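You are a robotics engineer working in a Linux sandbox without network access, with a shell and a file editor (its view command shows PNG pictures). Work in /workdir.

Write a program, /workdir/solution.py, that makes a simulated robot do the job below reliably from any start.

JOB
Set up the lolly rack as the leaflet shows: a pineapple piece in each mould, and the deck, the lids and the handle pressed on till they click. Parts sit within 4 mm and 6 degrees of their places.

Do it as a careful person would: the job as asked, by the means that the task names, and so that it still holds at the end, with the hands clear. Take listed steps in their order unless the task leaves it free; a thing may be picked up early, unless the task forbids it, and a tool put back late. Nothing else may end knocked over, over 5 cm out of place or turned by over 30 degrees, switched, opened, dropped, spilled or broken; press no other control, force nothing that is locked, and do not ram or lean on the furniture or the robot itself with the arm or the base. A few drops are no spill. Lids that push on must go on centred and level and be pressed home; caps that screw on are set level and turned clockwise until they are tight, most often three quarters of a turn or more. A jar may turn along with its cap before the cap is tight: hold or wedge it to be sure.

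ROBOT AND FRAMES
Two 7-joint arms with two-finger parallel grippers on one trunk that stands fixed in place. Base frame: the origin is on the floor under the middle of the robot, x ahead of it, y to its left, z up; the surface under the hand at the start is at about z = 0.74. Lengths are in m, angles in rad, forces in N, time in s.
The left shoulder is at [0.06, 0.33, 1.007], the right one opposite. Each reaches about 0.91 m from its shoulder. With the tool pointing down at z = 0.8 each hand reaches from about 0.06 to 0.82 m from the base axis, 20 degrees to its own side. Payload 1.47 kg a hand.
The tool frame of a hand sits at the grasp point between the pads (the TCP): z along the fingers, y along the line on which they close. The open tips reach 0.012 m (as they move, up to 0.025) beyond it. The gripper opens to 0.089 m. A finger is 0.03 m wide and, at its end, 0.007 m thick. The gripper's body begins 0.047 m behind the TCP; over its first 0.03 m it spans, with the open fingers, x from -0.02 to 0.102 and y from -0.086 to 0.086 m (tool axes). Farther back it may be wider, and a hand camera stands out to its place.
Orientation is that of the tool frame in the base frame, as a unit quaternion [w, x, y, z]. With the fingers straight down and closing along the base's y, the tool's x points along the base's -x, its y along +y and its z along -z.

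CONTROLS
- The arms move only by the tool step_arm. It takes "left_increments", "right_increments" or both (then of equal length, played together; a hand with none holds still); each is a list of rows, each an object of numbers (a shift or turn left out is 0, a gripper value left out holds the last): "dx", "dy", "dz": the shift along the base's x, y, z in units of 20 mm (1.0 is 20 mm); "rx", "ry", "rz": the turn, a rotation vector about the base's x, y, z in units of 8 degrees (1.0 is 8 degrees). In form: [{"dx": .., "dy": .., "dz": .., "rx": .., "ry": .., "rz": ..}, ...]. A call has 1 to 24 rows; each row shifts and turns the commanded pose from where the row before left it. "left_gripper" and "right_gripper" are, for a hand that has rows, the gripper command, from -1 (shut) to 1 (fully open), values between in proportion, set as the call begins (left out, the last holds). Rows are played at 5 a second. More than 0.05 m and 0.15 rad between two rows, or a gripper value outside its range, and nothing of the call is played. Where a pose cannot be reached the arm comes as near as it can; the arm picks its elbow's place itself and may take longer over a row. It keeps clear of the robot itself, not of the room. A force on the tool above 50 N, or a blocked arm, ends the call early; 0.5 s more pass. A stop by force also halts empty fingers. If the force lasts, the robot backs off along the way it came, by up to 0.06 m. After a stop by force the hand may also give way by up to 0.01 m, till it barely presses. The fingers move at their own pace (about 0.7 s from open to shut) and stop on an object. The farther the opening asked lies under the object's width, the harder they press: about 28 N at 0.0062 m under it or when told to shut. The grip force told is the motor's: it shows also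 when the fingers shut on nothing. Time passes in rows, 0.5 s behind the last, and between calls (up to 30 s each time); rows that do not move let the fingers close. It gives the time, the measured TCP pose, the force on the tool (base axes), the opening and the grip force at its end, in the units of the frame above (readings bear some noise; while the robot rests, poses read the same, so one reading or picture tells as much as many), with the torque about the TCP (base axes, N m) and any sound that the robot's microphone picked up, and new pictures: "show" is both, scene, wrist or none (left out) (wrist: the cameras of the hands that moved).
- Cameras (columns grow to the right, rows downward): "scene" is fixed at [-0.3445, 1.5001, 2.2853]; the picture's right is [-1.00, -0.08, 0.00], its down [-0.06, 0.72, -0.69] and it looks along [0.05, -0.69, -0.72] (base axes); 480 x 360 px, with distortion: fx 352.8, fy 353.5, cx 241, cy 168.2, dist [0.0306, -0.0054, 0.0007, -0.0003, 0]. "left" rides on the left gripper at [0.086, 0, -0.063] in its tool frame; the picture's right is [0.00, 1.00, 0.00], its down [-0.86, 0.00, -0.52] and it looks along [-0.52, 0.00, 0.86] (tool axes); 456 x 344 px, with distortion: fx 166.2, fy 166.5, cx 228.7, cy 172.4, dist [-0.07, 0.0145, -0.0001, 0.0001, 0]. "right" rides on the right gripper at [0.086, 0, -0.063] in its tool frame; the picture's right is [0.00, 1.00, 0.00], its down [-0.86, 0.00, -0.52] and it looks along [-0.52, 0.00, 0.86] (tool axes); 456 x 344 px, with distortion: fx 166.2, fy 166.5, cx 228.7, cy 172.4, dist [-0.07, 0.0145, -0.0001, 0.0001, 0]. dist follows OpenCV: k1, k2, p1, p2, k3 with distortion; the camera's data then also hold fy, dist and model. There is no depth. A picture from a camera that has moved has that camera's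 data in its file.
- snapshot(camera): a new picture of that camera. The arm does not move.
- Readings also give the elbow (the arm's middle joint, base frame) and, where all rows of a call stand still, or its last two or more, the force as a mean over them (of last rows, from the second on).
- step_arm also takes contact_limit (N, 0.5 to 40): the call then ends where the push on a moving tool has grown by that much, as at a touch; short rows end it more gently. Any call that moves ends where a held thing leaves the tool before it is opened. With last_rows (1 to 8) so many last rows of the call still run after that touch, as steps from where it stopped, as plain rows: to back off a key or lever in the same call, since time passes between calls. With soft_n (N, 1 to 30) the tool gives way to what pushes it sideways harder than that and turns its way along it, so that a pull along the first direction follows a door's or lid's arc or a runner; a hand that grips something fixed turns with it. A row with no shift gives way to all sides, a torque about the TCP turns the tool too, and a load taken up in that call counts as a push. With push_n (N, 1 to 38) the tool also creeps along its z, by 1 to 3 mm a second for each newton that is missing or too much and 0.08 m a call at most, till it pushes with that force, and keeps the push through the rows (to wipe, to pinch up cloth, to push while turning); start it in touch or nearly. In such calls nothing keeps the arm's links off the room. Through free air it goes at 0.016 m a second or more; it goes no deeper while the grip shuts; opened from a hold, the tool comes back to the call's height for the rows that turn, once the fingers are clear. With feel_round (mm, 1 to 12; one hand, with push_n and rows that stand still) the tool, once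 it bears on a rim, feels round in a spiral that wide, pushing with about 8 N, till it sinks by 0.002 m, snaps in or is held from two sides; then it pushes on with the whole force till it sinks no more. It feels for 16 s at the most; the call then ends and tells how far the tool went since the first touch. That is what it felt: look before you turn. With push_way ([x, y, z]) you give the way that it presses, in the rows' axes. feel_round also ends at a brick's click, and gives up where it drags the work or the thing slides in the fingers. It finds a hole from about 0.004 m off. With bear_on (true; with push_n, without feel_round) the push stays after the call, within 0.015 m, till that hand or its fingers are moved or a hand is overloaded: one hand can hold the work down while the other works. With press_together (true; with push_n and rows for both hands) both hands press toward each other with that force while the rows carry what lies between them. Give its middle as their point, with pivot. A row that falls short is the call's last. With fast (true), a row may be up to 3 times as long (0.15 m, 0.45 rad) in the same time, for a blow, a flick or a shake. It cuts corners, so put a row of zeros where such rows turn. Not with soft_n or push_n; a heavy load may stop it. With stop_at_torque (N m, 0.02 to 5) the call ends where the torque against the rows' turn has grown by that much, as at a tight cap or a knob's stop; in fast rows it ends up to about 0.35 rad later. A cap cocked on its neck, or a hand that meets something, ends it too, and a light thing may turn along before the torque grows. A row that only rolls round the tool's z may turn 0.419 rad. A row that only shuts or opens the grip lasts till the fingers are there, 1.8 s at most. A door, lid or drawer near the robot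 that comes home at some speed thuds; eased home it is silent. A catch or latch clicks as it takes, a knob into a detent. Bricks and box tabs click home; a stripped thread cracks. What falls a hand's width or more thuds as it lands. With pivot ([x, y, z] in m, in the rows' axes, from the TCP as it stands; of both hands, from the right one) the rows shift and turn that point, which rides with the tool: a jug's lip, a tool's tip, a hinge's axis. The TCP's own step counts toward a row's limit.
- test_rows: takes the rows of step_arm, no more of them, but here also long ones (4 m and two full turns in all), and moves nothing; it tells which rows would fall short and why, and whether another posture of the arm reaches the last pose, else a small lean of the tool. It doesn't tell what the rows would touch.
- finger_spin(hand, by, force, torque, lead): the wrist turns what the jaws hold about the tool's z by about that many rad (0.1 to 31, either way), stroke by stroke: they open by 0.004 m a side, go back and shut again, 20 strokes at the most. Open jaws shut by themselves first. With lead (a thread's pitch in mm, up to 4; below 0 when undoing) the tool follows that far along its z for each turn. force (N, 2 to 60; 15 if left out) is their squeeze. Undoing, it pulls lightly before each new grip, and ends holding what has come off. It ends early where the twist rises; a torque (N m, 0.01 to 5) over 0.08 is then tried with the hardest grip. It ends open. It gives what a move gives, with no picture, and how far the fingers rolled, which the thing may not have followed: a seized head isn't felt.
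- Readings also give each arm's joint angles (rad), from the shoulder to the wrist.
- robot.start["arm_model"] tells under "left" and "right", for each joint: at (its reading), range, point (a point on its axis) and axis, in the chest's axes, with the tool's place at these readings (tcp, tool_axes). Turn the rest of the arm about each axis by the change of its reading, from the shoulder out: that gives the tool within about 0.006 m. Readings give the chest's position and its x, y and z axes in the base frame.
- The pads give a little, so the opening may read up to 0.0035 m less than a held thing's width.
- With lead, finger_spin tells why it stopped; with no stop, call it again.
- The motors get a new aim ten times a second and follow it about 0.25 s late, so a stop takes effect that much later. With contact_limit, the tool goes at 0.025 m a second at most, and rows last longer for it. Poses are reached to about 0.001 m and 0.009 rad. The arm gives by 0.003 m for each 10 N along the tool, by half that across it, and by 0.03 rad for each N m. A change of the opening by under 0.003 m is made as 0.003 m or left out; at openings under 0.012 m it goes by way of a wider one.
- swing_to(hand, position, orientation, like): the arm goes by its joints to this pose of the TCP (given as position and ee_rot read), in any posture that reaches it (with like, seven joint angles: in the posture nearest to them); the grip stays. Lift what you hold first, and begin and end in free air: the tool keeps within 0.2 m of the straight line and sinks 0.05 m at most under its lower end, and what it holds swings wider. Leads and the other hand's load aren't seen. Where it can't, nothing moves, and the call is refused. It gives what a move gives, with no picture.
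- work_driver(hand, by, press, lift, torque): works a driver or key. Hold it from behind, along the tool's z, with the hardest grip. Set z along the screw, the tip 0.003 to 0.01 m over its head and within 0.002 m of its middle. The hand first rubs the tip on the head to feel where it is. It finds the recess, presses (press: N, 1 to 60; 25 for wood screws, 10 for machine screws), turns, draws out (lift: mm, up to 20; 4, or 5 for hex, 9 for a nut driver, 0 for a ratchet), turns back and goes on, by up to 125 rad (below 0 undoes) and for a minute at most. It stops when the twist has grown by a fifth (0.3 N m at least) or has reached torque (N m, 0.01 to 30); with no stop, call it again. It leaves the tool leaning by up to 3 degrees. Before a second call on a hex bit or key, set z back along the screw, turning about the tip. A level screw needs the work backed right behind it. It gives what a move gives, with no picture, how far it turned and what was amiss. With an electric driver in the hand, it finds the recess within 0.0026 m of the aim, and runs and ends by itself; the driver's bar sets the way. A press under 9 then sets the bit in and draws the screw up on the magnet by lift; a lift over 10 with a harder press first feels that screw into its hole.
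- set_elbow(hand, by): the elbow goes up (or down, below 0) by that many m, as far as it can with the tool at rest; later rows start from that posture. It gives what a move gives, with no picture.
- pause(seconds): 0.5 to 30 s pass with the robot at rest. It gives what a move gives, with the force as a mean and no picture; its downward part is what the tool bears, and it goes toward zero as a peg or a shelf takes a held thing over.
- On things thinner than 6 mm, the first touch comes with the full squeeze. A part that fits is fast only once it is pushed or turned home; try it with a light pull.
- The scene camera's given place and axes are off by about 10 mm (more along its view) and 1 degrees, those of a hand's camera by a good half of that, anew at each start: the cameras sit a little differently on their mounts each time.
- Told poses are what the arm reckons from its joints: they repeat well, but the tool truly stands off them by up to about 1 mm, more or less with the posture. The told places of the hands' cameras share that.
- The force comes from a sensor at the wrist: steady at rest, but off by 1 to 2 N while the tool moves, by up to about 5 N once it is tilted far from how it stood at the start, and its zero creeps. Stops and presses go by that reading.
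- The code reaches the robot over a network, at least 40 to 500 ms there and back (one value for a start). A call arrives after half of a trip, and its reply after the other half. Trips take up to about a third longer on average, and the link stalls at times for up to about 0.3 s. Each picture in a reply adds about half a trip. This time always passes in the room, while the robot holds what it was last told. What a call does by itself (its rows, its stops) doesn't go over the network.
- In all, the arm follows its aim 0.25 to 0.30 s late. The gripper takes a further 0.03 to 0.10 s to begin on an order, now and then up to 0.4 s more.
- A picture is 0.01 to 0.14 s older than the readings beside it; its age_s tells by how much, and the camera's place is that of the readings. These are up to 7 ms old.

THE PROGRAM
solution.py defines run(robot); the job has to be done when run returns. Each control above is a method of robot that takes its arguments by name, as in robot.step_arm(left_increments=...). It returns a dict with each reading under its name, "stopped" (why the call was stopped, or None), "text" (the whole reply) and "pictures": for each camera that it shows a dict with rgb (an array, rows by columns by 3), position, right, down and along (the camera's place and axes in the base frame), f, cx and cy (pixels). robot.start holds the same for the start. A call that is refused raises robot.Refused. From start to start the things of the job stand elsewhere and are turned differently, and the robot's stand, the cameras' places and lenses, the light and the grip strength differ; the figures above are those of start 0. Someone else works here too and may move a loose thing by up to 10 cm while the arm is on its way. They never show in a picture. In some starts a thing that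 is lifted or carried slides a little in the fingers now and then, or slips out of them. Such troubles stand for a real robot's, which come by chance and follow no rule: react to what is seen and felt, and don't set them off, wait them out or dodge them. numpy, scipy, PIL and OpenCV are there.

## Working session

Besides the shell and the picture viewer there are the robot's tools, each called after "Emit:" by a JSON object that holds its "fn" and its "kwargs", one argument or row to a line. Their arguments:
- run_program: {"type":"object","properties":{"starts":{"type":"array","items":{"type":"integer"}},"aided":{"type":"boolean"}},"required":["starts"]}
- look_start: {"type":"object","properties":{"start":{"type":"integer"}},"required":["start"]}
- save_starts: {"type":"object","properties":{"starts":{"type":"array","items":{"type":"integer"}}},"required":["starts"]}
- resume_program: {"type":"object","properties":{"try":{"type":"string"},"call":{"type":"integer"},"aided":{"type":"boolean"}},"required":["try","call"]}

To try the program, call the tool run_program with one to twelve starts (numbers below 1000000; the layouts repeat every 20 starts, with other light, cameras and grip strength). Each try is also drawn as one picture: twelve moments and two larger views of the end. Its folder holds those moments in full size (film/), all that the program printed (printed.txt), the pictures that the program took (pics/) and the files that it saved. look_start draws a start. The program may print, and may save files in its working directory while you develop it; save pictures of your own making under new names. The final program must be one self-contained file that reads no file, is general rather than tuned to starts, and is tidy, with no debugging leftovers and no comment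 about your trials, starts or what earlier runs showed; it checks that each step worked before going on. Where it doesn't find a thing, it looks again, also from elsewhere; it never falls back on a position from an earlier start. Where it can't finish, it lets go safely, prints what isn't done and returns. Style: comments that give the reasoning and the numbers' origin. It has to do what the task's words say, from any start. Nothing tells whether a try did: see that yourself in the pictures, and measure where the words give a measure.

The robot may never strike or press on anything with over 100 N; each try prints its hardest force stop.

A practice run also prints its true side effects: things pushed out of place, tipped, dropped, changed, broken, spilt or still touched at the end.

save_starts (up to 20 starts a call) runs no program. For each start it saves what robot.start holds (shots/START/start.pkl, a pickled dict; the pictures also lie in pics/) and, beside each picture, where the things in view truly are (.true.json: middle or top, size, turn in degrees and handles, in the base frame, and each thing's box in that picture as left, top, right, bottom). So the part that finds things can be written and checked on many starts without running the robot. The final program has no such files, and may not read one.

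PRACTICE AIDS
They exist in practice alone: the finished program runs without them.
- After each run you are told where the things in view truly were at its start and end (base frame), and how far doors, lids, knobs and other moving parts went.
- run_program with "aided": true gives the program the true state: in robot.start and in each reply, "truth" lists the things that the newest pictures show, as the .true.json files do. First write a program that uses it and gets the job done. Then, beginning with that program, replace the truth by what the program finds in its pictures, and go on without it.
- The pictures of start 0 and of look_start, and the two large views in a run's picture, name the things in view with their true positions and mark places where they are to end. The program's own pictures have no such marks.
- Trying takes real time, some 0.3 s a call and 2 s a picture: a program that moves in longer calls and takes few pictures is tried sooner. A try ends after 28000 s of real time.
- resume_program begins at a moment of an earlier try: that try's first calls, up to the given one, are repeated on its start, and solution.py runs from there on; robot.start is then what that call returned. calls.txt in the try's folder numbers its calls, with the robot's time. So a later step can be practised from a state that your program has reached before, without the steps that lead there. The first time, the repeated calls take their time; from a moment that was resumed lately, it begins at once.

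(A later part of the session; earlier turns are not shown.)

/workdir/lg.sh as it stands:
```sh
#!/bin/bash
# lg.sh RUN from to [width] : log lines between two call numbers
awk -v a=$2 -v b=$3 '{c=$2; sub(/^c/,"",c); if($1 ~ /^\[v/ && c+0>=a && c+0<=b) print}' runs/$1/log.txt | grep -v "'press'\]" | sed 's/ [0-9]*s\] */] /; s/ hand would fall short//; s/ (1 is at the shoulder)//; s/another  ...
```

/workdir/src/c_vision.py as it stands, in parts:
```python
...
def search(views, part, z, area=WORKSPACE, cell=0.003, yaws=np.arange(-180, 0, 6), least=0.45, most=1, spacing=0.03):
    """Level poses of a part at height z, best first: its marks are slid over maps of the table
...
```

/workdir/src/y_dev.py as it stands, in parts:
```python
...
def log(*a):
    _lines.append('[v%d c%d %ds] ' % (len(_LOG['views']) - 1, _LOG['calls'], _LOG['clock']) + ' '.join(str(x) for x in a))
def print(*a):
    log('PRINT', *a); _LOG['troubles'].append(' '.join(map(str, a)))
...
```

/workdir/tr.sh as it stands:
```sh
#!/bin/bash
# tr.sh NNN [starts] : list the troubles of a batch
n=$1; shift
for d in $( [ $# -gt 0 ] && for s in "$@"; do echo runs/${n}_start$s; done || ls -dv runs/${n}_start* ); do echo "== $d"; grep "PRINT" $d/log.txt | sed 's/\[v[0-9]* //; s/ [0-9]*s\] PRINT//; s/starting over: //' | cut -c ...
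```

Emit:
{"fn": "run_program", "kwargs": {
  "starts": [40,43,44,47,48,49,50,51,52,56,57,58]
}}

```text
start 40: the program ran to its end; ended at 1590 s after 834 calls; force stops 0; side effects: none; picture: runs/029_start40/film.png
truly, at the start (base frame, m): lolly rack base middle [0.547, 0.223, 0.772], turned -88.0 degrees; tall lolly mould middle [0.637, 0.594, 0.786], turned -90.0 degrees; pineapple piece middle [0.367, 0.257, 0.752], turned -89.0 degrees; tall lolly mould middle [0.637, 0.512, 0.786], turned -90.0 degrees; pineapple piece middle [0.367, 0.195, 0.752], turned 97.0 degrees; tall lolly mould middle [0.696, 0.548, 0.782], turned 56.0 degrees; pineapple piece middle [0.368, 0.14, 0.752], turned -98.0 degrees; tall lolly mould middle [0.577, 0.594, 0.786], turned -90.0 degrees; pineapple piece middle [0.409, 0.259, 0.752], turned 98.0 degrees; tall lolly mould middle [0.577, 0.512, 0.786], turned -90.0 degrees; pineapple piece middle [0.409, 0.195, 0.752], turned -91.0 degrees; tall lolly mould middle [0.577, 0.43, 0.786], turned -90.0 degrees; pineapple piece middle [0.41, 0.139, 0.752], turned 86.0 degrees; rack deck middle [0.479, 0.512, 0.754], turned -90.0 degrees; stick lid middle [0.57, -0.007, 0.792], turned -85.0 degrees; stick lid middle [0.537, -0.146, 0.763], turned -152.0 degrees
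truly, at the end (base frame, m): lolly rack base middle [0.544, 0.224, 0.772], turned -87.0 degrees; tall lolly mould middle [0.577, 0.294, 0.788], turned -88.0 degrees; tall lolly mould middle [0.583, 0.158, 0.788], turned -87.0 degrees; tall lolly mould middle [0.505, 0.291, 0.788], turned 92.0 degrees; tall lolly mould middle [0.511, 0.155, 0.788], turned -87.0 degrees; pineapple piece middle [0.51, 0.217, 0.758], turned 94.0 degrees; tall lolly mould middle [0.58, 0.226, 0.788], turned -88.0 degrees; pineapple piece middle [0.504, 0.299, 0.762], turned -59.0 degrees; tall lolly mould middle [0.508, 0.223, 0.788], turned -87.0 degrees; rack deck middle [0.544, 0.224, 0.806], turned -87.0 degrees; stick lid middle [0.577, 0.294, 0.824], turned -88.0 degrees; stick lid middle [0.511, 0.155, 0.824], turned 93.0 degrees; stick lid middle [0.505, 0.291, 0.824], turned 93.0 degrees; stick lid middle [0.58, 0.226, 0.824], turned -88.0 degrees; stick lid middle [0.583, 0.158, 0.824], turned 93.0 degrees; stick lid middle [0.508, 0.223, 0.824], turned 93.0 degrees
1589 s, 2 notes; last: The rack is set up.

start 43: the program ran to its end; ended at 1513 s after 811 calls; force stops 0; side effects: none; picture: runs/029_start43/film.png
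truly, at the start (base frame, m): lolly rack base middle [0.546, 0.034, 0.772], turned -92.0 degrees; tall lolly mould middle [0.638, 0.432, 0.786], turned -90.0 degrees; pineapple piece middle [0.383, 0.089, 0.752], turned -101.0 degrees; tall lolly mould middle [0.638, 0.35, 0.786], turned -90.0 degrees; pineapple piece middle [0.371, 0.028, 0.752], turned 85.0 degrees; tall lolly mould middle [0.701, 0.311, 0.782], turned 102.0 degrees; pineapple piece middle [0.36, -0.026, 0.752], turned -110.0 degrees; tall lolly mould middle [0.578, 0.432, 0.786], turned -90.0 degrees; pineapple piece middle [0.424, 0.082, 0.752], turned 86.0 degrees; tall lolly mould middle [0.578, 0.35, 0.786], turned -90.0 degrees; pineapple piece middle [0.412, 0.02, 0.752], turned -103.0 degrees; tall lolly mould middle [0.578, 0.268, 0.786], turned -90.0 degrees; pineapple piece middle [0.401, -0.035, 0.752], turned 74.0 degrees; rack deck middle [0.48, 0.35, 0.754], turned -90.0 degrees; stick lid middle [0.56, -0.168, 0.792], turned -90.0 degrees; stick lid middle [0.385, -0.397, 0.761], turned -107.0 degrees
truly, at the end (base frame, m): lolly rack base middle [0.545, 0.034, 0.772], turned -92.0 degrees; tall lolly mould middle [0.508, 0.034, 0.788], turned -92.0 degrees; pineapple piece middle [0.581, 0.096, 0.758], turned 85.0 degrees; tall lolly mould middle [0.583, 0.101, 0.788], turned -92.0 degrees; tall lolly mould middle [0.511, 0.102, 0.788], turned 88.0 degrees; tall lolly mould middle [0.581, 0.034, 0.788], turned -92.0 degrees; tall lolly mould middle [0.579, -0.036, 0.788], turned -92.0 degrees; pineapple piece middle [0.51, 0.109, 0.762], turned -80.0 degrees; tall lolly mould middle [0.507, -0.034, 0.788], turned -92.0 degrees; rack deck middle [0.545, 0.034, 0.806],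 turned -92.0 degrees; stick lid middle [0.579, -0.036, 0.824], turned -92.0 degrees; stick lid middle [0.581, 0.034, 0.824], turned -92.0 degrees; stick lid middle [0.583, 0.101, 0.824], turned -91.0 degrees; stick lid middle [0.508, 0.034, 0.824], turned -92.0 degrees; stick lid middle [0.507, -0.034, 0.824], turned -92.0 degrees; stick lid middle [0.511, 0.102, 0.824], turned 88.0 degrees
1512 s, 5 notes; last: The rack is set up.

start 44: the program ran to its end; ended at 1170 s after 663 calls; force stops 0; side effects: none; picture: runs/029_start44/film.png
truly, at the start (base frame, m): lolly rack base middle [0.647, 0.127, 0.772], turned -90.0 degrees; tall lolly mould middle [0.738, 0.482, 0.786], turned -90.0 degrees; pineapple piece middle [0.472, 0.14, 0.752], turned -93.0 degrees; tall lolly mould middle [0.738, 0.4, 0.786], turned -90.0 degrees; pineapple piece middle [0.468, 0.077, 0.752], turned 93.0 degrees; tall lolly mould middle [0.88, 0.397, 0.782], turned 16.0 degrees; pineapple piece middle [0.465, 0.022, 0.752], turned -102.0 degrees; tall lolly mould middle [0.678, 0.482, 0.786], turned -90.0 degrees; pineapple piece middle [0.514, 0.138, 0.752], turned 94.0 degrees; tall lolly mould middle [0.678, 0.4, 0.786], turned -90.0 degrees; pineapple piece middle [0.51, 0.075, 0.752], turned -95.0 degrees; tall lolly mould middle [0.678, 0.318, 0.786], turned -90.0 degrees; pineapple piece middle [0.507, 0.019, 0.752], turned 82.0 degrees; rack deck middle [0.58, 0.4, 0.754], turned -90.0 degrees; stick lid middle [0.666, -0.112, 0.792], turned -89.0 degrees; stick lid middle [0.667, -0.194, 0.792], turned -89.0 degrees
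truly, at the end (base frame, m): lolly rack base middle [0.646, 0.127, 0.772], turned -90.0 degrees; tall lolly mould middle [0.681, 0.196, 0.788], turned -90.0 degrees; tall lolly mould middle [0.682, 0.059, 0.788], turned -90.0 degrees; tall lolly mould middle [0.61, 0.196, 0.788], turned -90.0 degrees; pineapple piece middle [0.68, 0.201, 0.758], turned 87.0 degrees; tall lolly mould middle [0.61, 0.126, 0.788], turned -90.0 degrees; tall lolly mould middle [0.611, 0.058, 0.788], turned -90.0 degrees; tall lolly mould middle [0.683, 0.128, 0.788], turned -90.0 degrees; rack deck middle [0.646, 0.127, 0.806], turned -90.0 degrees; stick lid middle [0.611, 0.058, 0.824], turned -90.0 degrees; stick lid middle [0.682, 0.059, 0.824], turned -90.0 degrees; stick lid middle [0.61, 0.126, 0.824], turned -90.0 degrees; stick lid middle [0.61, 0.196, 0.824], turned -89.0 degrees; stick lid middle [0.683, 0.128, 0.824], turned -90.0 degrees; stick lid middle [0.681, 0.196, 0.824], turned 90.0 degrees; carrying handle middle [0.646, 0.127, 0.851], turned -89.0 degrees
1169 s, 1 notes; last: The rack is set up.

start 47: the program ran to its end; ended at 1668 s after 929 calls; force stops 0; side effects: none; picture: runs/029_start47/film.png
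truly, at the start (base frame, m): lolly rack base middle [0.551, 0.2, 0.772], turned -88.0 degrees; tall lolly mould middle [0.638, 0.582, 0.786], turned -90.0 degrees; pineapple piece middle [0.38, 0.266, 0.752], turned -90.0 degrees; tall lolly mould middle [0.638, 0.5, 0.786], turned -90.0 degrees; pineapple piece middle [0.381, 0.203, 0.752], turned 96.0 degrees; tall lolly mould middle [0.776, 0.471, 0.782], turned -119.0 degrees; pineapple piece middle [0.381, 0.148, 0.752], turned -99.0 degrees; tall lolly mould middle [0.578, 0.582, 0.786], turned -90.0 degrees; pineapple piece middle [0.422, 0.267, 0.752], turned 97.0 degrees; tall lolly mould middle [0.578, 0.5, 0.786], turned -90.0 degrees; pineapple piece middle [0.423, 0.203, 0.752], turned -91.0 degrees; tall lolly mould middle [0.578, 0.418, 0.786], turned -90.0 degrees; pineapple piece middle [0.423, 0.148, 0.752], turned 85.0 degrees; rack deck middle [0.48, 0.5, 0.754], turned -90.0 degrees; stick lid middle [0.568, -0.002, 0.792], turned -90.0 degrees; stick lid middle [0.521, -0.155, 0.765], turned -152.0 degrees
truly, at the end (base frame, m): lolly rack base middle [0.549, 0.199, 0.772], turned -88.0 degrees; tall lolly mould middle [0.587, 0.133, 0.788], turned -88.0 degrees; pineapple piece middle [0.584, 0.267, 0.758], turned -90.0 degrees; tall lolly mould middle [0.51, 0.266, 0.788], turned -88.0 degrees; tall lolly mould middle [0.515, 0.13, 0.788], turned -88.0 degrees; tall lolly mould middle [0.513, 0.198, 0.788], turned -88.0 degrees; tall lolly mould middle [0.581, 0.269, 0.788], turned -88.0 degrees; tall lolly mould middle [0.584, 0.201, 0.788], turned -88.0 degrees; rack deck middle [0.549, 0.199, 0.806], turned -88.0 degrees; stick lid middle [0.581, 0.269, 0.824], turned -88.0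 degrees; stick lid middle [0.513, 0.198, 0.824], turned -88.0 degrees; stick lid middle [0.515, 0.13, 0.824], turned 93.0 degrees; stick lid middle [0.584, 0.201, 0.824], turned -87.0 degrees; stick lid middle [0.587, 0.133, 0.824], turned 93.0 degrees; stick lid middle [0.51, 0.266, 0.824], turned 93.0 degrees; carrying handle middle [0.549, 0.199, 0.851], turned -87.0 degrees
1668 s, 4 notes; last: The rack is set up.

start 48: the program ran to its end; ended at 1337 s after 714 calls; force stops 0; side effects: none; picture: runs/029_start48/film.png
truly, at the start (base frame, m): lolly rack base middle [0.509, 0.149, 0.772], turned -89.0 degrees; tall lolly mould middle [0.593, 0.524, 0.786], turned -90.0 degrees; pineapple piece middle [0.315, 0.234, 0.752], turned -88.0 degrees; tall lolly mould middle [0.593, 0.442, 0.786], turned -90.0 degrees; pineapple piece middle [0.318, 0.171, 0.752], turned 98.0 degrees; tall lolly mould middle [0.593, 0.36, 0.786], turned -90.0 degrees; pineapple piece middle [0.32, 0.116, 0.752], turned -97.0 degrees; tall lolly mould middle [0.533, 0.524, 0.786], turned -90.0 degrees; pineapple piece middle [0.357, 0.236, 0.752], turned 99.0 degrees; tall lolly mould middle [0.533, 0.442, 0.786], turned -90.0 degrees; pineapple piece middle [0.359, 0.172, 0.752], turned -89.0 degrees; tall lolly mould middle [0.754, 0.435, 0.782], turned 152.0 degrees; pineapple piece middle [0.362, 0.117, 0.752], turned 87.0 degrees; rack deck middle [0.435, 0.442, 0.754], turned -90.0 degrees; stick lid middle [0.518, -0.052, 0.792], turned -86.0 degrees; stick lid middle [0.524, -0.133, 0.792], turned -86.0 degrees
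truly, at the end (base frame, m): lolly rack base middle [0.505, 0.15, 0.772], turned -89.0 degrees; tall lolly mould middle [0.54, 0.219, 0.788], turned -89.0 degrees; pineapple piece middle [0.54, 0.212, 0.758], turned 102.0 degrees; tall lolly mould middle [0.542, 0.082, 0.788], turned -89.0 degrees; tall lolly mould middle [0.541, 0.151, 0.788], turned -89.0 degrees; pineapple piece middle [0.469, 0.216, 0.758], turned 90.0 degrees; tall lolly mould middle [0.47, 0.081, 0.788], turned -89.0 degrees; tall lolly mould middle [0.468, 0.217, 0.788], turned -89.0 degrees; tall lolly mould middle [0.469, 0.149, 0.788], turned 91.0 degrees; rack deck middle [0.505, 0.15, 0.806], turned -89.0 degrees; stick lid middle [0.54, 0.219, 0.824], turned -89.0 degrees; stick lid middle [0.47, 0.081, 0.824], turned -89.0 degrees; stick lid middle [0.542, 0.082, 0.824], turned 91.0 degrees; stick lid middle [0.541, 0.151, 0.824], turned -89.0 degrees; stick lid middle [0.468, 0.217, 0.824], turned 92.0 degrees; stick lid middle [0.469, 0.149, 0.824], turned 91.0 degrees
1336 s, 2 notes; last: The rack is set up.

start 49: the program ran to its end; ended at 1461 s after 773 calls; force stops 0; side effects: none; picture: runs/029_start49/film.png
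truly, at the start (base frame, m): lolly rack base middle [0.606, 0.212, 0.772], turned -89.0 degrees; tall lolly mould middle [0.688, 0.582, 0.786], turned -90.0 degrees; pineapple piece middle [0.444, 0.261, 0.752], turned -92.0 degrees; tall lolly mould middle [0.688, 0.5, 0.786], turned -90.0 degrees; pineapple piece middle [0.442, 0.198, 0.752], turned 94.0 degrees; tall lolly mould middle [0.784, 0.511, 0.782], turned 90.0 degrees; pineapple piece middle [0.44, 0.143, 0.752], turned -101.0 degrees; tall lolly mould middle [0.628, 0.582, 0.786], turned -90.0 degrees; pineapple piece middle [0.486, 0.26, 0.752], turned 95.0 degrees; tall lolly mould middle [0.628, 0.5, 0.786], turned -90.0 degrees; pineapple piece middle [0.484, 0.197, 0.752], turned -93.0 degrees; tall lolly mould middle [0.844, 0.552, 0.782], turned 119.0 degrees; pineapple piece middle [0.482, 0.141, 0.752], turned 83.0 degrees; rack deck middle [0.53, 0.5, 0.754], turned -90.0 degrees; stick lid middle [0.621, -0.042, 0.792], turned -85.0 degrees; stick lid middle [0.579, -0.146, 0.759], turned 33.0 degrees
truly, at the end (base frame, m): lolly rack base middle [0.605, 0.212, 0.772], turned -89.0 degrees; tall lolly mould middle [0.57, 0.143, 0.788], turned -89.0 degrees; tall lolly mould middle [0.569, 0.212, 0.788], turned -89.0 degrees; tall lolly mould middle [0.642, 0.145, 0.788], turned 91.0 degrees; tall lolly mould middle [0.568, 0.28, 0.788], turned -89.0 degrees; pineapple piece middle [0.638, 0.284, 0.762], turned -68.0 degrees; tall lolly mould middle [0.641, 0.213, 0.788], turned -89.0 degrees; pineapple piece middle [0.642, 0.151, 0.758], turned 85.0 degrees; tall lolly mould middle [0.64, 0.282, 0.788], turned 91.0 degrees; rack deck middle [0.605, 0.212, 0.806], turned -89.0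 degrees; stick lid middle [0.641, 0.213, 0.824], turned -89.0 degrees; stick lid middle [0.642, 0.145, 0.824], turned -90.0 degrees; stick lid middle [0.57, 0.143, 0.824], turned 91.0 degrees; stick lid middle [0.64, 0.282, 0.824], turned -89.0 degrees; stick lid middle [0.569, 0.212, 0.824], turned 91.0 degrees; stick lid middle [0.568, 0.28, 0.824], turned 92.0 degrees
1460 s, 2 notes; last: The rack is set up.

start 50: the program ran to its end; ended at 1268 s after 772 calls; force stops 0; side effects: none; picture: runs/029_start50/film.png
truly, at the start (base frame, m): lolly rack base middle [0.658, 0.14, 0.772], turned -90.0 degrees; tall lolly mould middle [0.738, 0.532, 0.786], turned -90.0 degrees; pineapple piece middle [0.476, 0.196, 0.752], turned -82.0 degrees; tall lolly mould middle [0.738, 0.45, 0.786], turned -90.0 degrees; pineapple piece middle [0.485, 0.134, 0.752], turned 104.0 degrees; tall lolly mould middle [0.88, 0.443, 0.782], turned 76.0 degrees; pineapple piece middle [0.493, 0.08, 0.752], turned -91.0 degrees; tall lolly mould middle [0.678, 0.532, 0.786], turned -90.0 degrees; pineapple piece middle [0.518, 0.203, 0.752], turned 105.0 degrees; tall lolly mould middle [0.678, 0.45, 0.786], turned -90.0 degrees; pineapple piece middle [0.527, 0.14, 0.752], turned -83.0 degrees; tall lolly mould middle [0.808, 0.463, 0.782], turned -10.0 degrees; pineapple piece middle [0.535, 0.085, 0.752], turned 93.0 degrees; rack deck middle [0.58, 0.45, 0.754], turned -90.0 degrees; stick lid middle [0.67, -0.059, 0.792], turned -88.0 degrees; stick lid middle [0.626, -0.139, 0.774], turned -78.0 degrees
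truly, at the end (base frame, m): lolly rack base middle [0.655, 0.141, 0.772], turned -89.0 degrees; tall lolly mould middle [0.69, 0.21, 0.788], turned -89.0 degrees; pineapple piece middle [0.618, 0.204, 0.758], turned 93.0 degrees; tall lolly mould middle [0.62, 0.072, 0.788], turned -90.0 degrees; tall lolly mould middle [0.692, 0.074, 0.788], turned 91.0 degrees; tall lolly mould middle [0.619, 0.14, 0.788], turned -89.0 degrees; tall lolly mould middle [0.692, 0.142, 0.788], turned 91.0 degrees; tall lolly mould middle [0.618, 0.208, 0.788], turned -89.0 degrees; pineapple piece middle [0.619, 0.144, 0.758], turned -97.0 degrees; rack deck middle [0.655, 0.141, 0.806], turned -89.0 degrees; stick lid middle [0.62, 0.072, 0.824], turned -89.0 degrees; stick lid middle [0.692, 0.074, 0.824], turned 90.0 degrees; stick lid middle [0.619, 0.14, 0.824], turned 91.0 degrees; stick lid middle [0.618, 0.208, 0.824], turned -89.0 degrees; stick lid middle [0.69, 0.21, 0.824], turned 91.0 degrees; stick lid middle [0.692, 0.142, 0.824], turned -89.0 degrees
1268 s, 2 notes; last: The rack is set up.

start 51: the program ran to its end; ended at 1286 s after 745 calls; force stops 0; side effects: none; picture: runs/029_start51/film.png
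truly, at the start (base frame, m): lolly rack base middle [0.512, 0.201, 0.772], turned -92.0 degrees; tall lolly mould middle [0.588, 0.582, 0.786], turned -90.0 degrees; pineapple piece middle [0.342, 0.263, 0.752], turned -88.0 degrees; tall lolly mould middle [0.588, 0.5, 0.786], turned -90.0 degrees; pineapple piece middle [0.344, 0.2, 0.752], turned 98.0 degrees; tall lolly mould middle [0.684, 0.509, 0.782], turned -112.0 degrees; pineapple piece middle [0.346, 0.145, 0.752], turned -97.0 degrees; tall lolly mould middle [0.528, 0.582, 0.786], turned -90.0 degrees; pineapple piece middle [0.384, 0.265, 0.752], turned 99.0 degrees; tall lolly mould middle [0.528, 0.5, 0.786], turned -90.0 degrees; pineapple piece middle [0.386, 0.202, 0.752], turned -89.0 degrees; tall lolly mould middle [0.528, 0.418, 0.786], turned -90.0 degrees; pineapple piece middle [0.388, 0.146, 0.752], turned 87.0 degrees; rack deck middle [0.43, 0.5, 0.754], turned -90.0 degrees; stick lid middle [0.51, -0.018, 0.792], turned -90.0 degrees; stick lid middle [0.51, -0.1, 0.792], turned -90.0 degrees
truly, at the end (base frame, m): lolly rack base middle [0.509, 0.202, 0.772], turned -92.0 degrees; tall lolly mould middle [0.542, 0.133, 0.788], turned -92.0 degrees; pineapple piece middle [0.544, 0.201, 0.758], turned -101.0 degrees; tall lolly mould middle [0.47, 0.134, 0.788], turned -92.0 degrees; tall lolly mould middle [0.476, 0.271, 0.788], turned -92.0 degrees; tall lolly mould middle [0.473, 0.204, 0.788], turned -92.0 degrees; tall lolly mould middle [0.545, 0.2, 0.788], turned -92.0 degrees; pineapple piece middle [0.473, 0.196, 0.762], turned 110.0 degrees; tall lolly mould middle [0.547, 0.268, 0.788], turned -92.0 degrees; rack deck middle [0.509, 0.202, 0.806], turned -92.0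 degrees; stick lid middle [0.547, 0.268, 0.824], turned -92.0 degrees; stick lid middle [0.542, 0.133, 0.824], turned -92.0 degrees; stick lid middle [0.47, 0.134, 0.824], turned 88.0 degrees; stick lid middle [0.545, 0.2, 0.824], turned -92.0 degrees; stick lid middle [0.476, 0.271, 0.824], turned -92.0 degrees; stick lid middle [0.473, 0.204, 0.824], turned -92.0 degrees
1285 s, 3 notes; last: The rack is set up.

start 52: the program ran to its end; ended at 1415 s after 710 calls; force stops 0; side effects: none; picture: runs/029_start52/film.png
truly, at the start (base frame, m): lolly rack base middle [0.543, 0.253, 0.772], turned -100.0 degrees; tall lolly mould middle [0.638, 0.632, 0.786], turned -90.0 degrees; pineapple piece middle [0.368, 0.329, 0.752], turned -92.0 degrees; tall lolly mould middle [0.638, 0.55, 0.786], turned -90.0 degrees; pineapple piece middle [0.367, 0.267, 0.752], turned 95.0 degrees; tall lolly mould middle [0.638, 0.468, 0.786], turned -90.0 degrees; pineapple piece middle [0.365, 0.212, 0.752], turned -101.0 degrees; tall lolly mould middle [0.578, 0.632, 0.786], turned -90.0 degrees; pineapple piece middle [0.41, 0.329, 0.752], turned 96.0 degrees; tall lolly mould middle [0.578, 0.55, 0.786], turned -90.0 degrees; pineapple piece middle [0.409, 0.265, 0.752], turned -93.0 degrees; tall lolly mould middle [0.794, 0.666, 0.782], turned 73.0 degrees; pineapple piece middle [0.407, 0.21, 0.752], turned 84.0 degrees; rack deck middle [0.48, 0.55, 0.754], turned -90.0 degrees; stick lid middle [0.571, 0.038, 0.792], turned -92.0 degrees; stick lid middle [0.568, -0.044, 0.792], turned -92.0 degrees
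truly, at the end (base frame, m): lolly rack base middle [0.542, 0.253, 0.772], turned -100.0 degrees; tall lolly mould middle [0.506, 0.26, 0.788], turned -100.0 degrees; tall lolly mould middle [0.518, 0.326, 0.788], turned -100.0 degrees; tall lolly mould middle [0.494, 0.193, 0.788], turned -99.0 degrees; pineapple piece middle [0.591, 0.319, 0.758], turned -111.0 degrees; tall lolly mould middle [0.589, 0.314, 0.788], turned -100.0 degrees; tall lolly mould middle [0.577, 0.247, 0.788], turned -100.0 degrees; tall lolly mould middle [0.566, 0.18, 0.788], turned 80.0 degrees; pineapple piece middle [0.517, 0.321, 0.758], turned 97.0 degrees; rack deck middle [0.542, 0.253, 0.806], turned -100.0 degrees; stick lid middle [0.577, 0.247, 0.824], turned -100.0 degrees; stick lid middle [0.589, 0.314, 0.824], turned -100.0 degrees; stick lid middle [0.494, 0.193, 0.824], turned -99.0 degrees; stick lid middle [0.566, 0.18, 0.824], turned -100.0 degrees; stick lid middle [0.518, 0.326, 0.824], turned -99.0 degrees; stick lid middle [0.506, 0.26, 0.824], turned -100.0 degrees
1415 s, 1 notes; last: The rack is set up.

start 56: the program ran to its end; ended at 1257 s after 758 calls; force stops 0; side effects: none; picture: runs/029_start56/film.png
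truly, at the start (base frame, m): lolly rack base middle [0.576, 0.14, 0.772], turned -91.0 degrees; tall lolly mould middle [0.688, 0.532, 0.786], turned -90.0 degrees; pineapple piece middle [0.401, 0.23, 0.752], turned -89.0 degrees; tall lolly mould middle [0.688, 0.45, 0.786], turned -90.0 degrees; pineapple piece middle [0.402, 0.168, 0.752], turned 97.0 degrees; tall lolly mould middle [0.688, 0.368, 0.786], turned -90.0 degrees; pineapple piece middle [0.402, 0.113, 0.752], turned -98.0 degrees; tall lolly mould middle [0.628, 0.532, 0.786], turned -90.0 degrees; pineapple piece middle [0.443, 0.232, 0.752], turned 98.0 degrees; tall lolly mould middle [0.628, 0.45, 0.786], turned -90.0 degrees; pineapple piece middle [0.444, 0.168, 0.752], turned -91.0 degrees; tall lolly mould middle [0.785, 0.535, 0.782], turned -80.0 degrees; pineapple piece middle [0.444, 0.113, 0.752], turned 86.0 degrees; rack deck middle [0.53, 0.45, 0.754], turned -90.0 degrees; stick lid middle [0.61, -0.068, 0.792], turned -90.0 degrees; stick lid middle [0.61, -0.15, 0.792], turned -90.0 degrees
truly, at the end (base frame, m): lolly rack base middle [0.574, 0.141, 0.772], turned -91.0 degrees; tall lolly mould middle [0.539, 0.21, 0.788], turned -91.0 degrees; pineapple piece middle [0.611, 0.14, 0.762], turned 112.0 degrees; tall lolly mould middle [0.536, 0.073, 0.788], turned -91.0 degrees; tall lolly mould middle [0.61, 0.141, 0.788], turned -91.0 degrees; pineapple piece middle [0.611, 0.205, 0.758], turned 87.0 degrees; tall lolly mould middle [0.537, 0.141, 0.788], turned -91.0 degrees; tall lolly mould middle [0.608, 0.073, 0.788], turned -91.0 degrees; tall lolly mould middle [0.611, 0.209, 0.788], turned -91.0 degrees; rack deck middle [0.574, 0.141, 0.806], turned -91.0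 degrees; stick lid middle [0.537, 0.141, 0.824], turned -91.0 degrees; stick lid middle [0.536, 0.073, 0.824], turned -91.0 degrees; stick lid middle [0.539, 0.21, 0.824], turned -91.0 degrees; stick lid middle [0.611, 0.209, 0.824], turned -91.0 degrees; stick lid middle [0.61, 0.141, 0.824], turned -91.0 degrees; stick lid middle [0.608, 0.073, 0.824], turned -91.0 degrees
1257 s, 2 notes; last: The rack is set up.

start 57: the program ran to its end; ended at 1520 s after 774 calls; force stops 0; side effects: none; picture: runs/029_start57/film.png
truly, at the start (base frame, m): lolly rack base middle [0.451, 0.096, 0.772], turned -87.0 degrees; tall lolly mould middle [0.538, 0.482, 0.786], turned -90.0 degrees; pineapple piece middle [0.282, 0.195, 0.752], turned -89.0 degrees; tall lolly mould middle [0.538, 0.4, 0.786], turned -90.0 degrees; pineapple piece middle [0.283, 0.132, 0.752], turned 97.0 degrees; tall lolly mould middle [0.599, 0.458, 0.782], turned 7.0 degrees; pineapple piece middle [0.283, 0.077, 0.752], turned -98.0 degrees; tall lolly mould middle [0.478, 0.482, 0.786], turned -90.0 degrees; pineapple piece middle [0.324, 0.196, 0.752], turned 98.0 degrees; tall lolly mould middle [0.478, 0.4, 0.786], turned -90.0 degrees; pineapple piece middle [0.325, 0.133, 0.752], turned -91.0 degrees; tall lolly mould middle [0.686, 0.342, 0.782], turned 65.0 degrees; pineapple piece middle [0.325, 0.077, 0.752], turned 86.0 degrees; rack deck middle [0.38, 0.4, 0.754], turned -90.0 degrees; stick lid middle [0.462, -0.11, 0.792], turned -88.0 degrees; stick lid middle [0.416, -0.194, 0.765], turned 157.0 degrees
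truly, at the end (base frame, m): lolly rack base middle [0.448, 0.099, 0.772], turned -87.0 degrees; tall lolly mould middle [0.409, 0.165, 0.788], turned -88.0 degrees; tall lolly mould middle [0.412, 0.097, 0.788], turned -87.0 degrees; tall lolly mould middle [0.481, 0.169, 0.788], turned 93.0 degrees; pineapple piece middle [0.478, 0.172, 0.758], turned -85.0 degrees; tall lolly mould middle [0.487, 0.032, 0.788], turned -87.0 degrees; pineapple piece middle [0.409, 0.158, 0.758], turned 106.0 degrees; tall lolly mould middle [0.483, 0.101, 0.788], turned 93.0 degrees; rack deck middle [0.448, 0.099, 0.806], turned -87.0 degrees; stick lid middle [0.481, 0.169, 0.824], turned -87.0 degrees; stick lid middle [0.415, 0.03, 0.824], turned 93.0 degrees; stick lid middle [0.409, 0.165, 0.824], turned 92.0 degrees; stick lid middle [0.483, 0.101, 0.824], turned -87.0 degrees; stick lid middle [0.487, 0.032, 0.824], turned -88.0 degrees; stick lid middle [0.412, 0.097, 0.824], turned 92.0 degrees; carrying handle middle [0.448, 0.099, 0.851], turned -87.0 degrees
1520 s, 3 notes; last: The rack is set up.

start 58: the program ran to its end; ended at 1293 s after 701 calls; force stops 0; side effects: none; picture: runs/029_start58/film.png
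truly, at the start (base frame, m): lolly rack base middle [0.6, 0.203, 0.772], turned -98.0 degrees; tall lolly mould middle [0.688, 0.582, 0.786], turned -90.0 degrees; pineapple piece middle [0.404, 0.253, 0.752], turned -84.0 degrees; tall lolly mould middle [0.688, 0.5, 0.786], turned -90.0 degrees; pineapple piece middle [0.411, 0.19, 0.752], turned 103.0 degrees; tall lolly mould middle [0.833, 0.498, 0.782], turned -14.0 degrees; pineapple piece middle [0.417, 0.136, 0.752], turned -93.0 degrees; tall lolly mould middle [0.628, 0.582, 0.786], turned -90.0 degrees; pineapple piece middle [0.446, 0.258, 0.752], turned 104.0 degrees; tall lolly mould middle [0.628, 0.5, 0.786], turned -90.0 degrees; pineapple piece middle [0.453, 0.195, 0.752], turned -85.0 degrees; tall lolly mould middle [0.837, 0.581, 0.782], turned -90.0 degrees; pineapple piece middle [0.459, 0.14, 0.752], turned 92.0 degrees; rack deck middle [0.53, 0.5, 0.754], turned -90.0 degrees; stick lid middle [0.622, -0.004, 0.792], turned -89.0 degrees; stick lid middle [0.624, -0.086, 0.792], turned -89.0 degrees
truly, at the end (base frame, m): lolly rack base middle [0.599, 0.203, 0.772], turned -98.0 degrees; tall lolly mould middle [0.553, 0.141, 0.788], turned -98.0 degrees; tall lolly mould middle [0.563, 0.209, 0.788], turned -98.0 degrees; tall lolly mould middle [0.635, 0.199, 0.788], turned -98.0 degrees; tall lolly mould middle [0.625, 0.131, 0.788], turned -98.0 degrees; rack deck middle [0.599, 0.203, 0.806], turned -98.0 degrees; stick lid middle [0.625, 0.131, 0.824], turned -98.0 degrees; stick lid middle [0.635, 0.199, 0.824], turned -99.0 degrees; stick lid middle [0.563, 0.209, 0.824], turned -98.0 degrees; stick lid middle [0.573, 0.276, 0.824], turned -99.0 degrees; stick lid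 middle [0.645, 0.265, 0.824], turned -98.0 degrees; stick lid middle [0.553, 0.141, 0.824], turned -99.0 degrees; carrying handle middle [0.599, 0.203, 0.851], turned -98.0 degrees; mould tray middle [0.59, 0.5, 0.749], turned -90.0 degrees
1292 s, 3 notes; last: The rack is set up.
```

```bash
cd /workdir; ./tr.sh 029 | cut -c1-200 | grep -v "is set up"; for d in runs/02[89]_start*; do echo -n "$d "; grep "sits handle" $d/log.txt | tail -1 | sed 's/.*sits handle//' ; done
```

```text
== runs/029_start40
  c316 the left hand did not get hold of the pineapple piece
== runs/029_start43
  c299 the pineapple piece is not where it was
  c578 the lid is not where it was x2
  c737 the handle is not where it was
== runs/029_start44
== runs/029_start47
  c699 the lid caught on an edge
  c732 the right hand did not get hold of the lid
  c855 the handle is not where it was
== runs/029_start48
  c666 the handle caught on an edge
== runs/029_start49
  c325 the pineapple piece is not where it was
== runs/029_start50
  c743 the handle caught on an edge
== runs/029_start51
  c116 the deck slipped from the left hand
  c713 the handle caught on an edge
== runs/029_start52
== runs/029_start56
  c292 the pineapple piece is not where it was
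== runs/029_start57
  c490 the lid caught on an edge
  c745 the handle caught on an edge
== runs/029_start58
  c390 the pineapple piece slipped from the left hand
  c634 the handle is not where it was
runs/028_start32  (541.6 255.8 800.0 y-100.6 t0.3) [-0.1, -0.0, 0.1, -0.0, 0.3, -0.2] 0.98 51
runs/028_start33  (508.7 148.8 799.6 y87.6 t0.6) [-0.2, 0.2, 0.2, 0.2, 0.5, -0.1] 0.99 99
runs/028_start34  (635.0 216.5 799.7 y89.2 t0.5) [-0.9, 1.0, 0.2, 0.7, -0.1, -0.2] 0.97 111
runs/028_start35  (556.0 101.1 799.4 y-96.8 t0.7) [0.3, -1.5, 0.3, -0.4, 0.3, -0.0] 1.00 99
runs/028_start36  (575.1 140.5 798.9 y-91.3 t0.6) [-0.4, 0.2, 0.2, -0.1, -0.7, 0.1] 0.96 85
runs/028_start37  (449.7 99.2 799.6 y-87.4 t0.2) [-0.7, 0.1, -0.0, -0.2, -0.1, 0.0] 0.97 93
runs/028_start38  (598.4 201.8 799.6 y-98.4 t0.5) [0.2, -0.3, 0.5, 0.2, 0.3, 0.1] 0.95 136
runs/028_start39  (579.5 257.0 799.6 y-91.1 t0.4) [-0.3, 0.0, 0.1, 0.3, -0.6, -0.1] 0.95 95
runs/028_start41  (656.8 160.4 799.3 y-93.2 t1.6) [-0.6, -2.8, 0.2, -1.4, -0.4, -0.1] 0.97 113
runs/028_start42  (606.4 135.2 799.0 y-92.7 t0.4) [0.5, 0.1, 0.4, 0.5, -0.0, -0.1] 0.96 137
runs/028_start45  (587.2 225.7 799.6 y-87.3 t0.4) [0.7, -0.2, -0.0, 0.1, 0.2, -0.0] 0.95 72
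runs/028_start46  (600.4 135.1 799.7 y-85.6 t1.4) [0.9, -0.1, 0.3, 0.6, 1.2, 0.1] 0.97 137
runs/029_start40  (543.8 222.4 799.5 y-87.9 t0.1) [0.3, -0.3, 0.4, -0.1, 0.2, -0.3] 0.95 77
runs/029_start43  (544.5 34.1 799.4 y88.4 t0.2) [0.2, -0.0, 0.0, 0.1, -0.2, 0.0] 0.91 83
runs/029_start44  (644.7 128.2 799.8 y-89.5 t0.6) [0.2, -1.0, 0.4, -0.6, 0.2, 0.1] 0.98 131
runs/029_start47  (549.2 198.3 799.4 y92.4 t0.3) [0.2, 0.1, 0.1, 0.2, 0.3, 0.1] 0.98 63
runs/029_start48  (504.8 149.8 799.1 y91.5 t0.3) [-0.3, 0.1, 0.2, -0.2, -0.2, 0.2] 0.91 75
runs/029_start49  (605.8 211.7 799.6 y-88.9 t0.4) [0.1, 0.2, 0.3, 0.4, 0.1, 0.1] 0.98 118
runs/029_start50  (652.9 141.4 799.3 y-89.2 t0.9) [-0.7, -3.5, 0.5, -0.8, -0.5, 0.6] 1.00 132
runs/029_start51  (508.9 201.7 799.7 y-92.4 t0.3) [0.3, -0.2, 0.1, 0.1, 0.2, -0.1] 0.89 59
runs/029_start52  (542.3 253.5 799.9 y-100.0 t0.3) [-0.2, 0.3, 0.2, 0.0, 0.2, -0.2] 0.99 83
runs/029_start56  (574.9 141.2 799.5 y-91.0 t0.5) [-0.7, -0.1, 0.5, 0.5, -0.1, -0.0] 0.98 130
runs/029_start57  (449.6 99.5 799.0 y-87.3 t0.6) [-0.2, -0.5, -0.1, 0.1, 0.3, 0.2] 1.00 90
runs/029_start58  (597.9 203.1 798.8 y-98.4 t0.7) [0.3, -1.2, 0.3, -0.8, -0.1, -0.0] 0.99 121
```

```bash
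cd /workdir && python - <<'E'
import re,glob,numpy as np
D={}
for f in glob.glob('runs/02[189]_start*/log.txt'):
    for l in open(f):
        m=re.search(r'fit#\d+ sits (\w+) \(.*?\) (\[.*?\]) ([\d.]+) (\d+)',l)
        if m:
            x=np.array(eval(m[2])); D.setdefault(m[1],[]).append((np.linalg.norm(x[:3]),np.linalg.norm(x[3:]),float(m[3]),int(m[4]),f[5:-8],l.split(']')[0]))
for k,v in D.items():
    print(k,len(v))
    for j,name,sg in((0,'way',-1),(1,'ang',-1),(2,'sup',1),(3,'cnt',1)):
        s=sorted(v,key=lambda r:sg*r[j])[:5]; print('  ',name,[(round(r[j],2),r[4][2:]) for r in s])
E
./lg.sh 029_start50 700 780 170 | grep -v spot_ | tail -22
```

```text
lid 221
   way [(np.float64(3.33), '9_start57'), (np.float64(2.56), '8_start36'), (np.float64(2.45), '8_start37'), (np.float64(2.41), '8_start42'), (np.float64(2.07), '9_start47')]
   ang [(np.float64(1.7), '8_start45'), (np.float64(1.66), '8_start37'), (np.float64(1.53), '9_start44'), (np.float64(1.5), '1_start4'), (np.float64(1.49), '8_start33')]
   sup [(0.81, '8_start46'), (0.84, '1_start10'), (0.84, '8_start41'), (0.86, '9_start50'), (0.87, '9_start49')]
   cnt [(36, '1_start10'), (38, '9_start50'), (38, '1_start4'), (39, '9_start44'), (40, '9_start49')]
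deck 36
   way [(np.float64(3.82), '9_start57'), (np.float64(2.28), '8_start32'), (np.float64(2.03), '8_start41'), (np.float64(1.98), '9_start48'), (np.float64(1.84), '9_start51')]
   ang [(np.float64(0.46), '9_start51'), (np.float64(0.41), '1_start4'), (np.float64(0.37), '9_start48'), (np.float64(0.37), '8_start35'), (np.float64(0.37), '8_start34')]
   sup [(0.95, '1_start9'), (0.95, '9_start52'), (0.95, '9_start50'), (0.96, '8_start35'), (0.96, '8_start32')]
   cnt [(121, '9_start50'), (123, '1_start9'), (128, '9_start43'), (130, '8_start35'), (130, '9_start52')]
mould 216
   way [(np.float64(1.72), '9_start47'), (np.float64(1.68), '9_start52'), (np.float64(1.6), '1_start4'), (np.float64(1.56), '1_start11'), (np.float64(1.56), '1_start0')]
   ang [(np.float64(0.93), '8_start32'), (np.float64(0.89), '1_start9'), (np.float64(0.86), '1_start13'), (np.float64(0.81), '8_start45'), (np.float64(0.73), '8_start38')]
   sup [(0.88, '9_start47'), (0.9, '8_start45'), (0.93, '9_start47'), (0.95, '9_start47'), (0.98, '9_start58')]
   cnt [(37, '9_start47'), (38, '8_start45'), (39, '9_start47'), (40, '9_start47'), (41, '9_start58')]
handle 36
   way [(np.float64(3.6), '9_start50'), (np.float64(2.87), '8_start41'), (np.float64(1.56), '8_start35'), (np.float64(1.36), '1_start15'), (np.float64(1.36), '8_start34')]
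   ang [(np.float64(1.46), '8_start41'), (np.float64(1.35), '8_start46'), (np.float64(1.12), '9_start50'), (np.float64(0.85), '1_start7'), (np.float64(0.85), '1_start4')]
   sup [(0.89, '9_start51'), (0.91, '9_start48'), (0.91, '9_start43'), (0.94, '1_start11'), (0.95, '8_start45')]
   cnt [(51, '8_start32'), (59, '9_start51'), (63, '9_start47'), (66, '1_start0'), (72, '8_start45')]
[v130 c719] fit#140 check_lids lid (692.3 73.6 830.6 y-90.0 t2.2) [-0.8, -0.4, -0.1, -2.2, 0.4, -0.2] 0.80 185
[v130 c719] take right (753.2 -137.2 744.1 y-87.8 t0.4) final g0 w15 cost 2.0 tilt 49 out [ 0.  0. 45.]
[v131 c723] fit#141 confirm handle (753.1 -136.7 744.2 y-87.8 t0.4) [-0.5, -0.1, 0.1, -0.0, -0.0, 0.0] 1.00 91
[v131 c728] ['take', 'pinch'] right [752.8, -147.3, 848.8] F [-1.4, 0.3, -1.1] [0.07, -0.09, -0.14] gap 0.0159 28.6  
[v131 c729] advance handle open 1 known 0  CHECKPOINT 729
[v131 c729] put right (656.4 140.7 798.8 y-89.8 t0.1) tilt 50
[v132 c736] fit#142 check_rack deck (656.3 141.1 795.8 y-89.9 t0.1) [-0.3, -0.2, -0.0, -0.0, -0.0, -0.1] 1.00 62
[v132 c741] probe (655.7 141.1 808.3 y-89.7 t0.4) lag [-0.1, -0.3, 0.1, -0.3, 0.1, -0.1] stop
[v132 c743] PRINT starting over: the handle caught on an edge
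[v132 c743] advance handle open 1 known 0  CHECKPOINT 743
[v132 c743] put right (656.4 140.7 798.8 y-89.8 t0.1) tilt 50
[v134 c754] fit#143 check_load handle (656.1 139.3 847.8 y-89.9 t1.0) [0.9, -0.6, -1.0, 0.1, 0.7, 0.0] 0.86 85
[v134 c754] fit#144 check_load handle (655.9 139.1 847.8 y-89.8 t1.0) [1.1, -0.7, -1.0, -0.1, 0.7, 0.1] 0.85 85
[v134 c754] fit#145 check_load handle (655.6 138.5 847.9 y-89.7 t0.9) [-25.4, -1.1, 5.5, -0.2, 15.5, 0.3] 0.85 85
[v134 c754] fit#146 check_load handle (656.4 140.6 848.8 y-90.3 t1.1) [27.2, -0.3, 0.4, -0.3, -14.3, -0.4] 0.82 81
[v134 c754] fit#147 check_rack deck (656.5 141.1 795.8 y-89.8 t0.1) [-0.4, 0.1, -0.0, -0.0, -0.0, -0.0] 0.99 93
[v134 c759] probe (656.3 141.3 801.3 y-89.5 t0.3) lag [-0.5, -0.0, 0.0, 0.1, 0.3, 0.3] stop
[v134 c759] press (656.4 128.5 906.5 y90.5 t129.7) part at (656.3 141.3 801.3 y-89.5 t0.3) idle [-1.1   0.5  -1.6   0.04 -0.09 -0.12]
[v134 c764] let_go (654.9 143.7 798.4 y-89.2 t0.8)
[v135 c767] fit#148 sits handle (652.9 141.4 799.3 y-89.2 t0.9) [-0.7, -3.5, 0.5, -0.8, -0.5, 0.6] 1.00 132
[v135 c772] PRINT The rack is set up.
[v135 c772] real 1044 cpu 48
```

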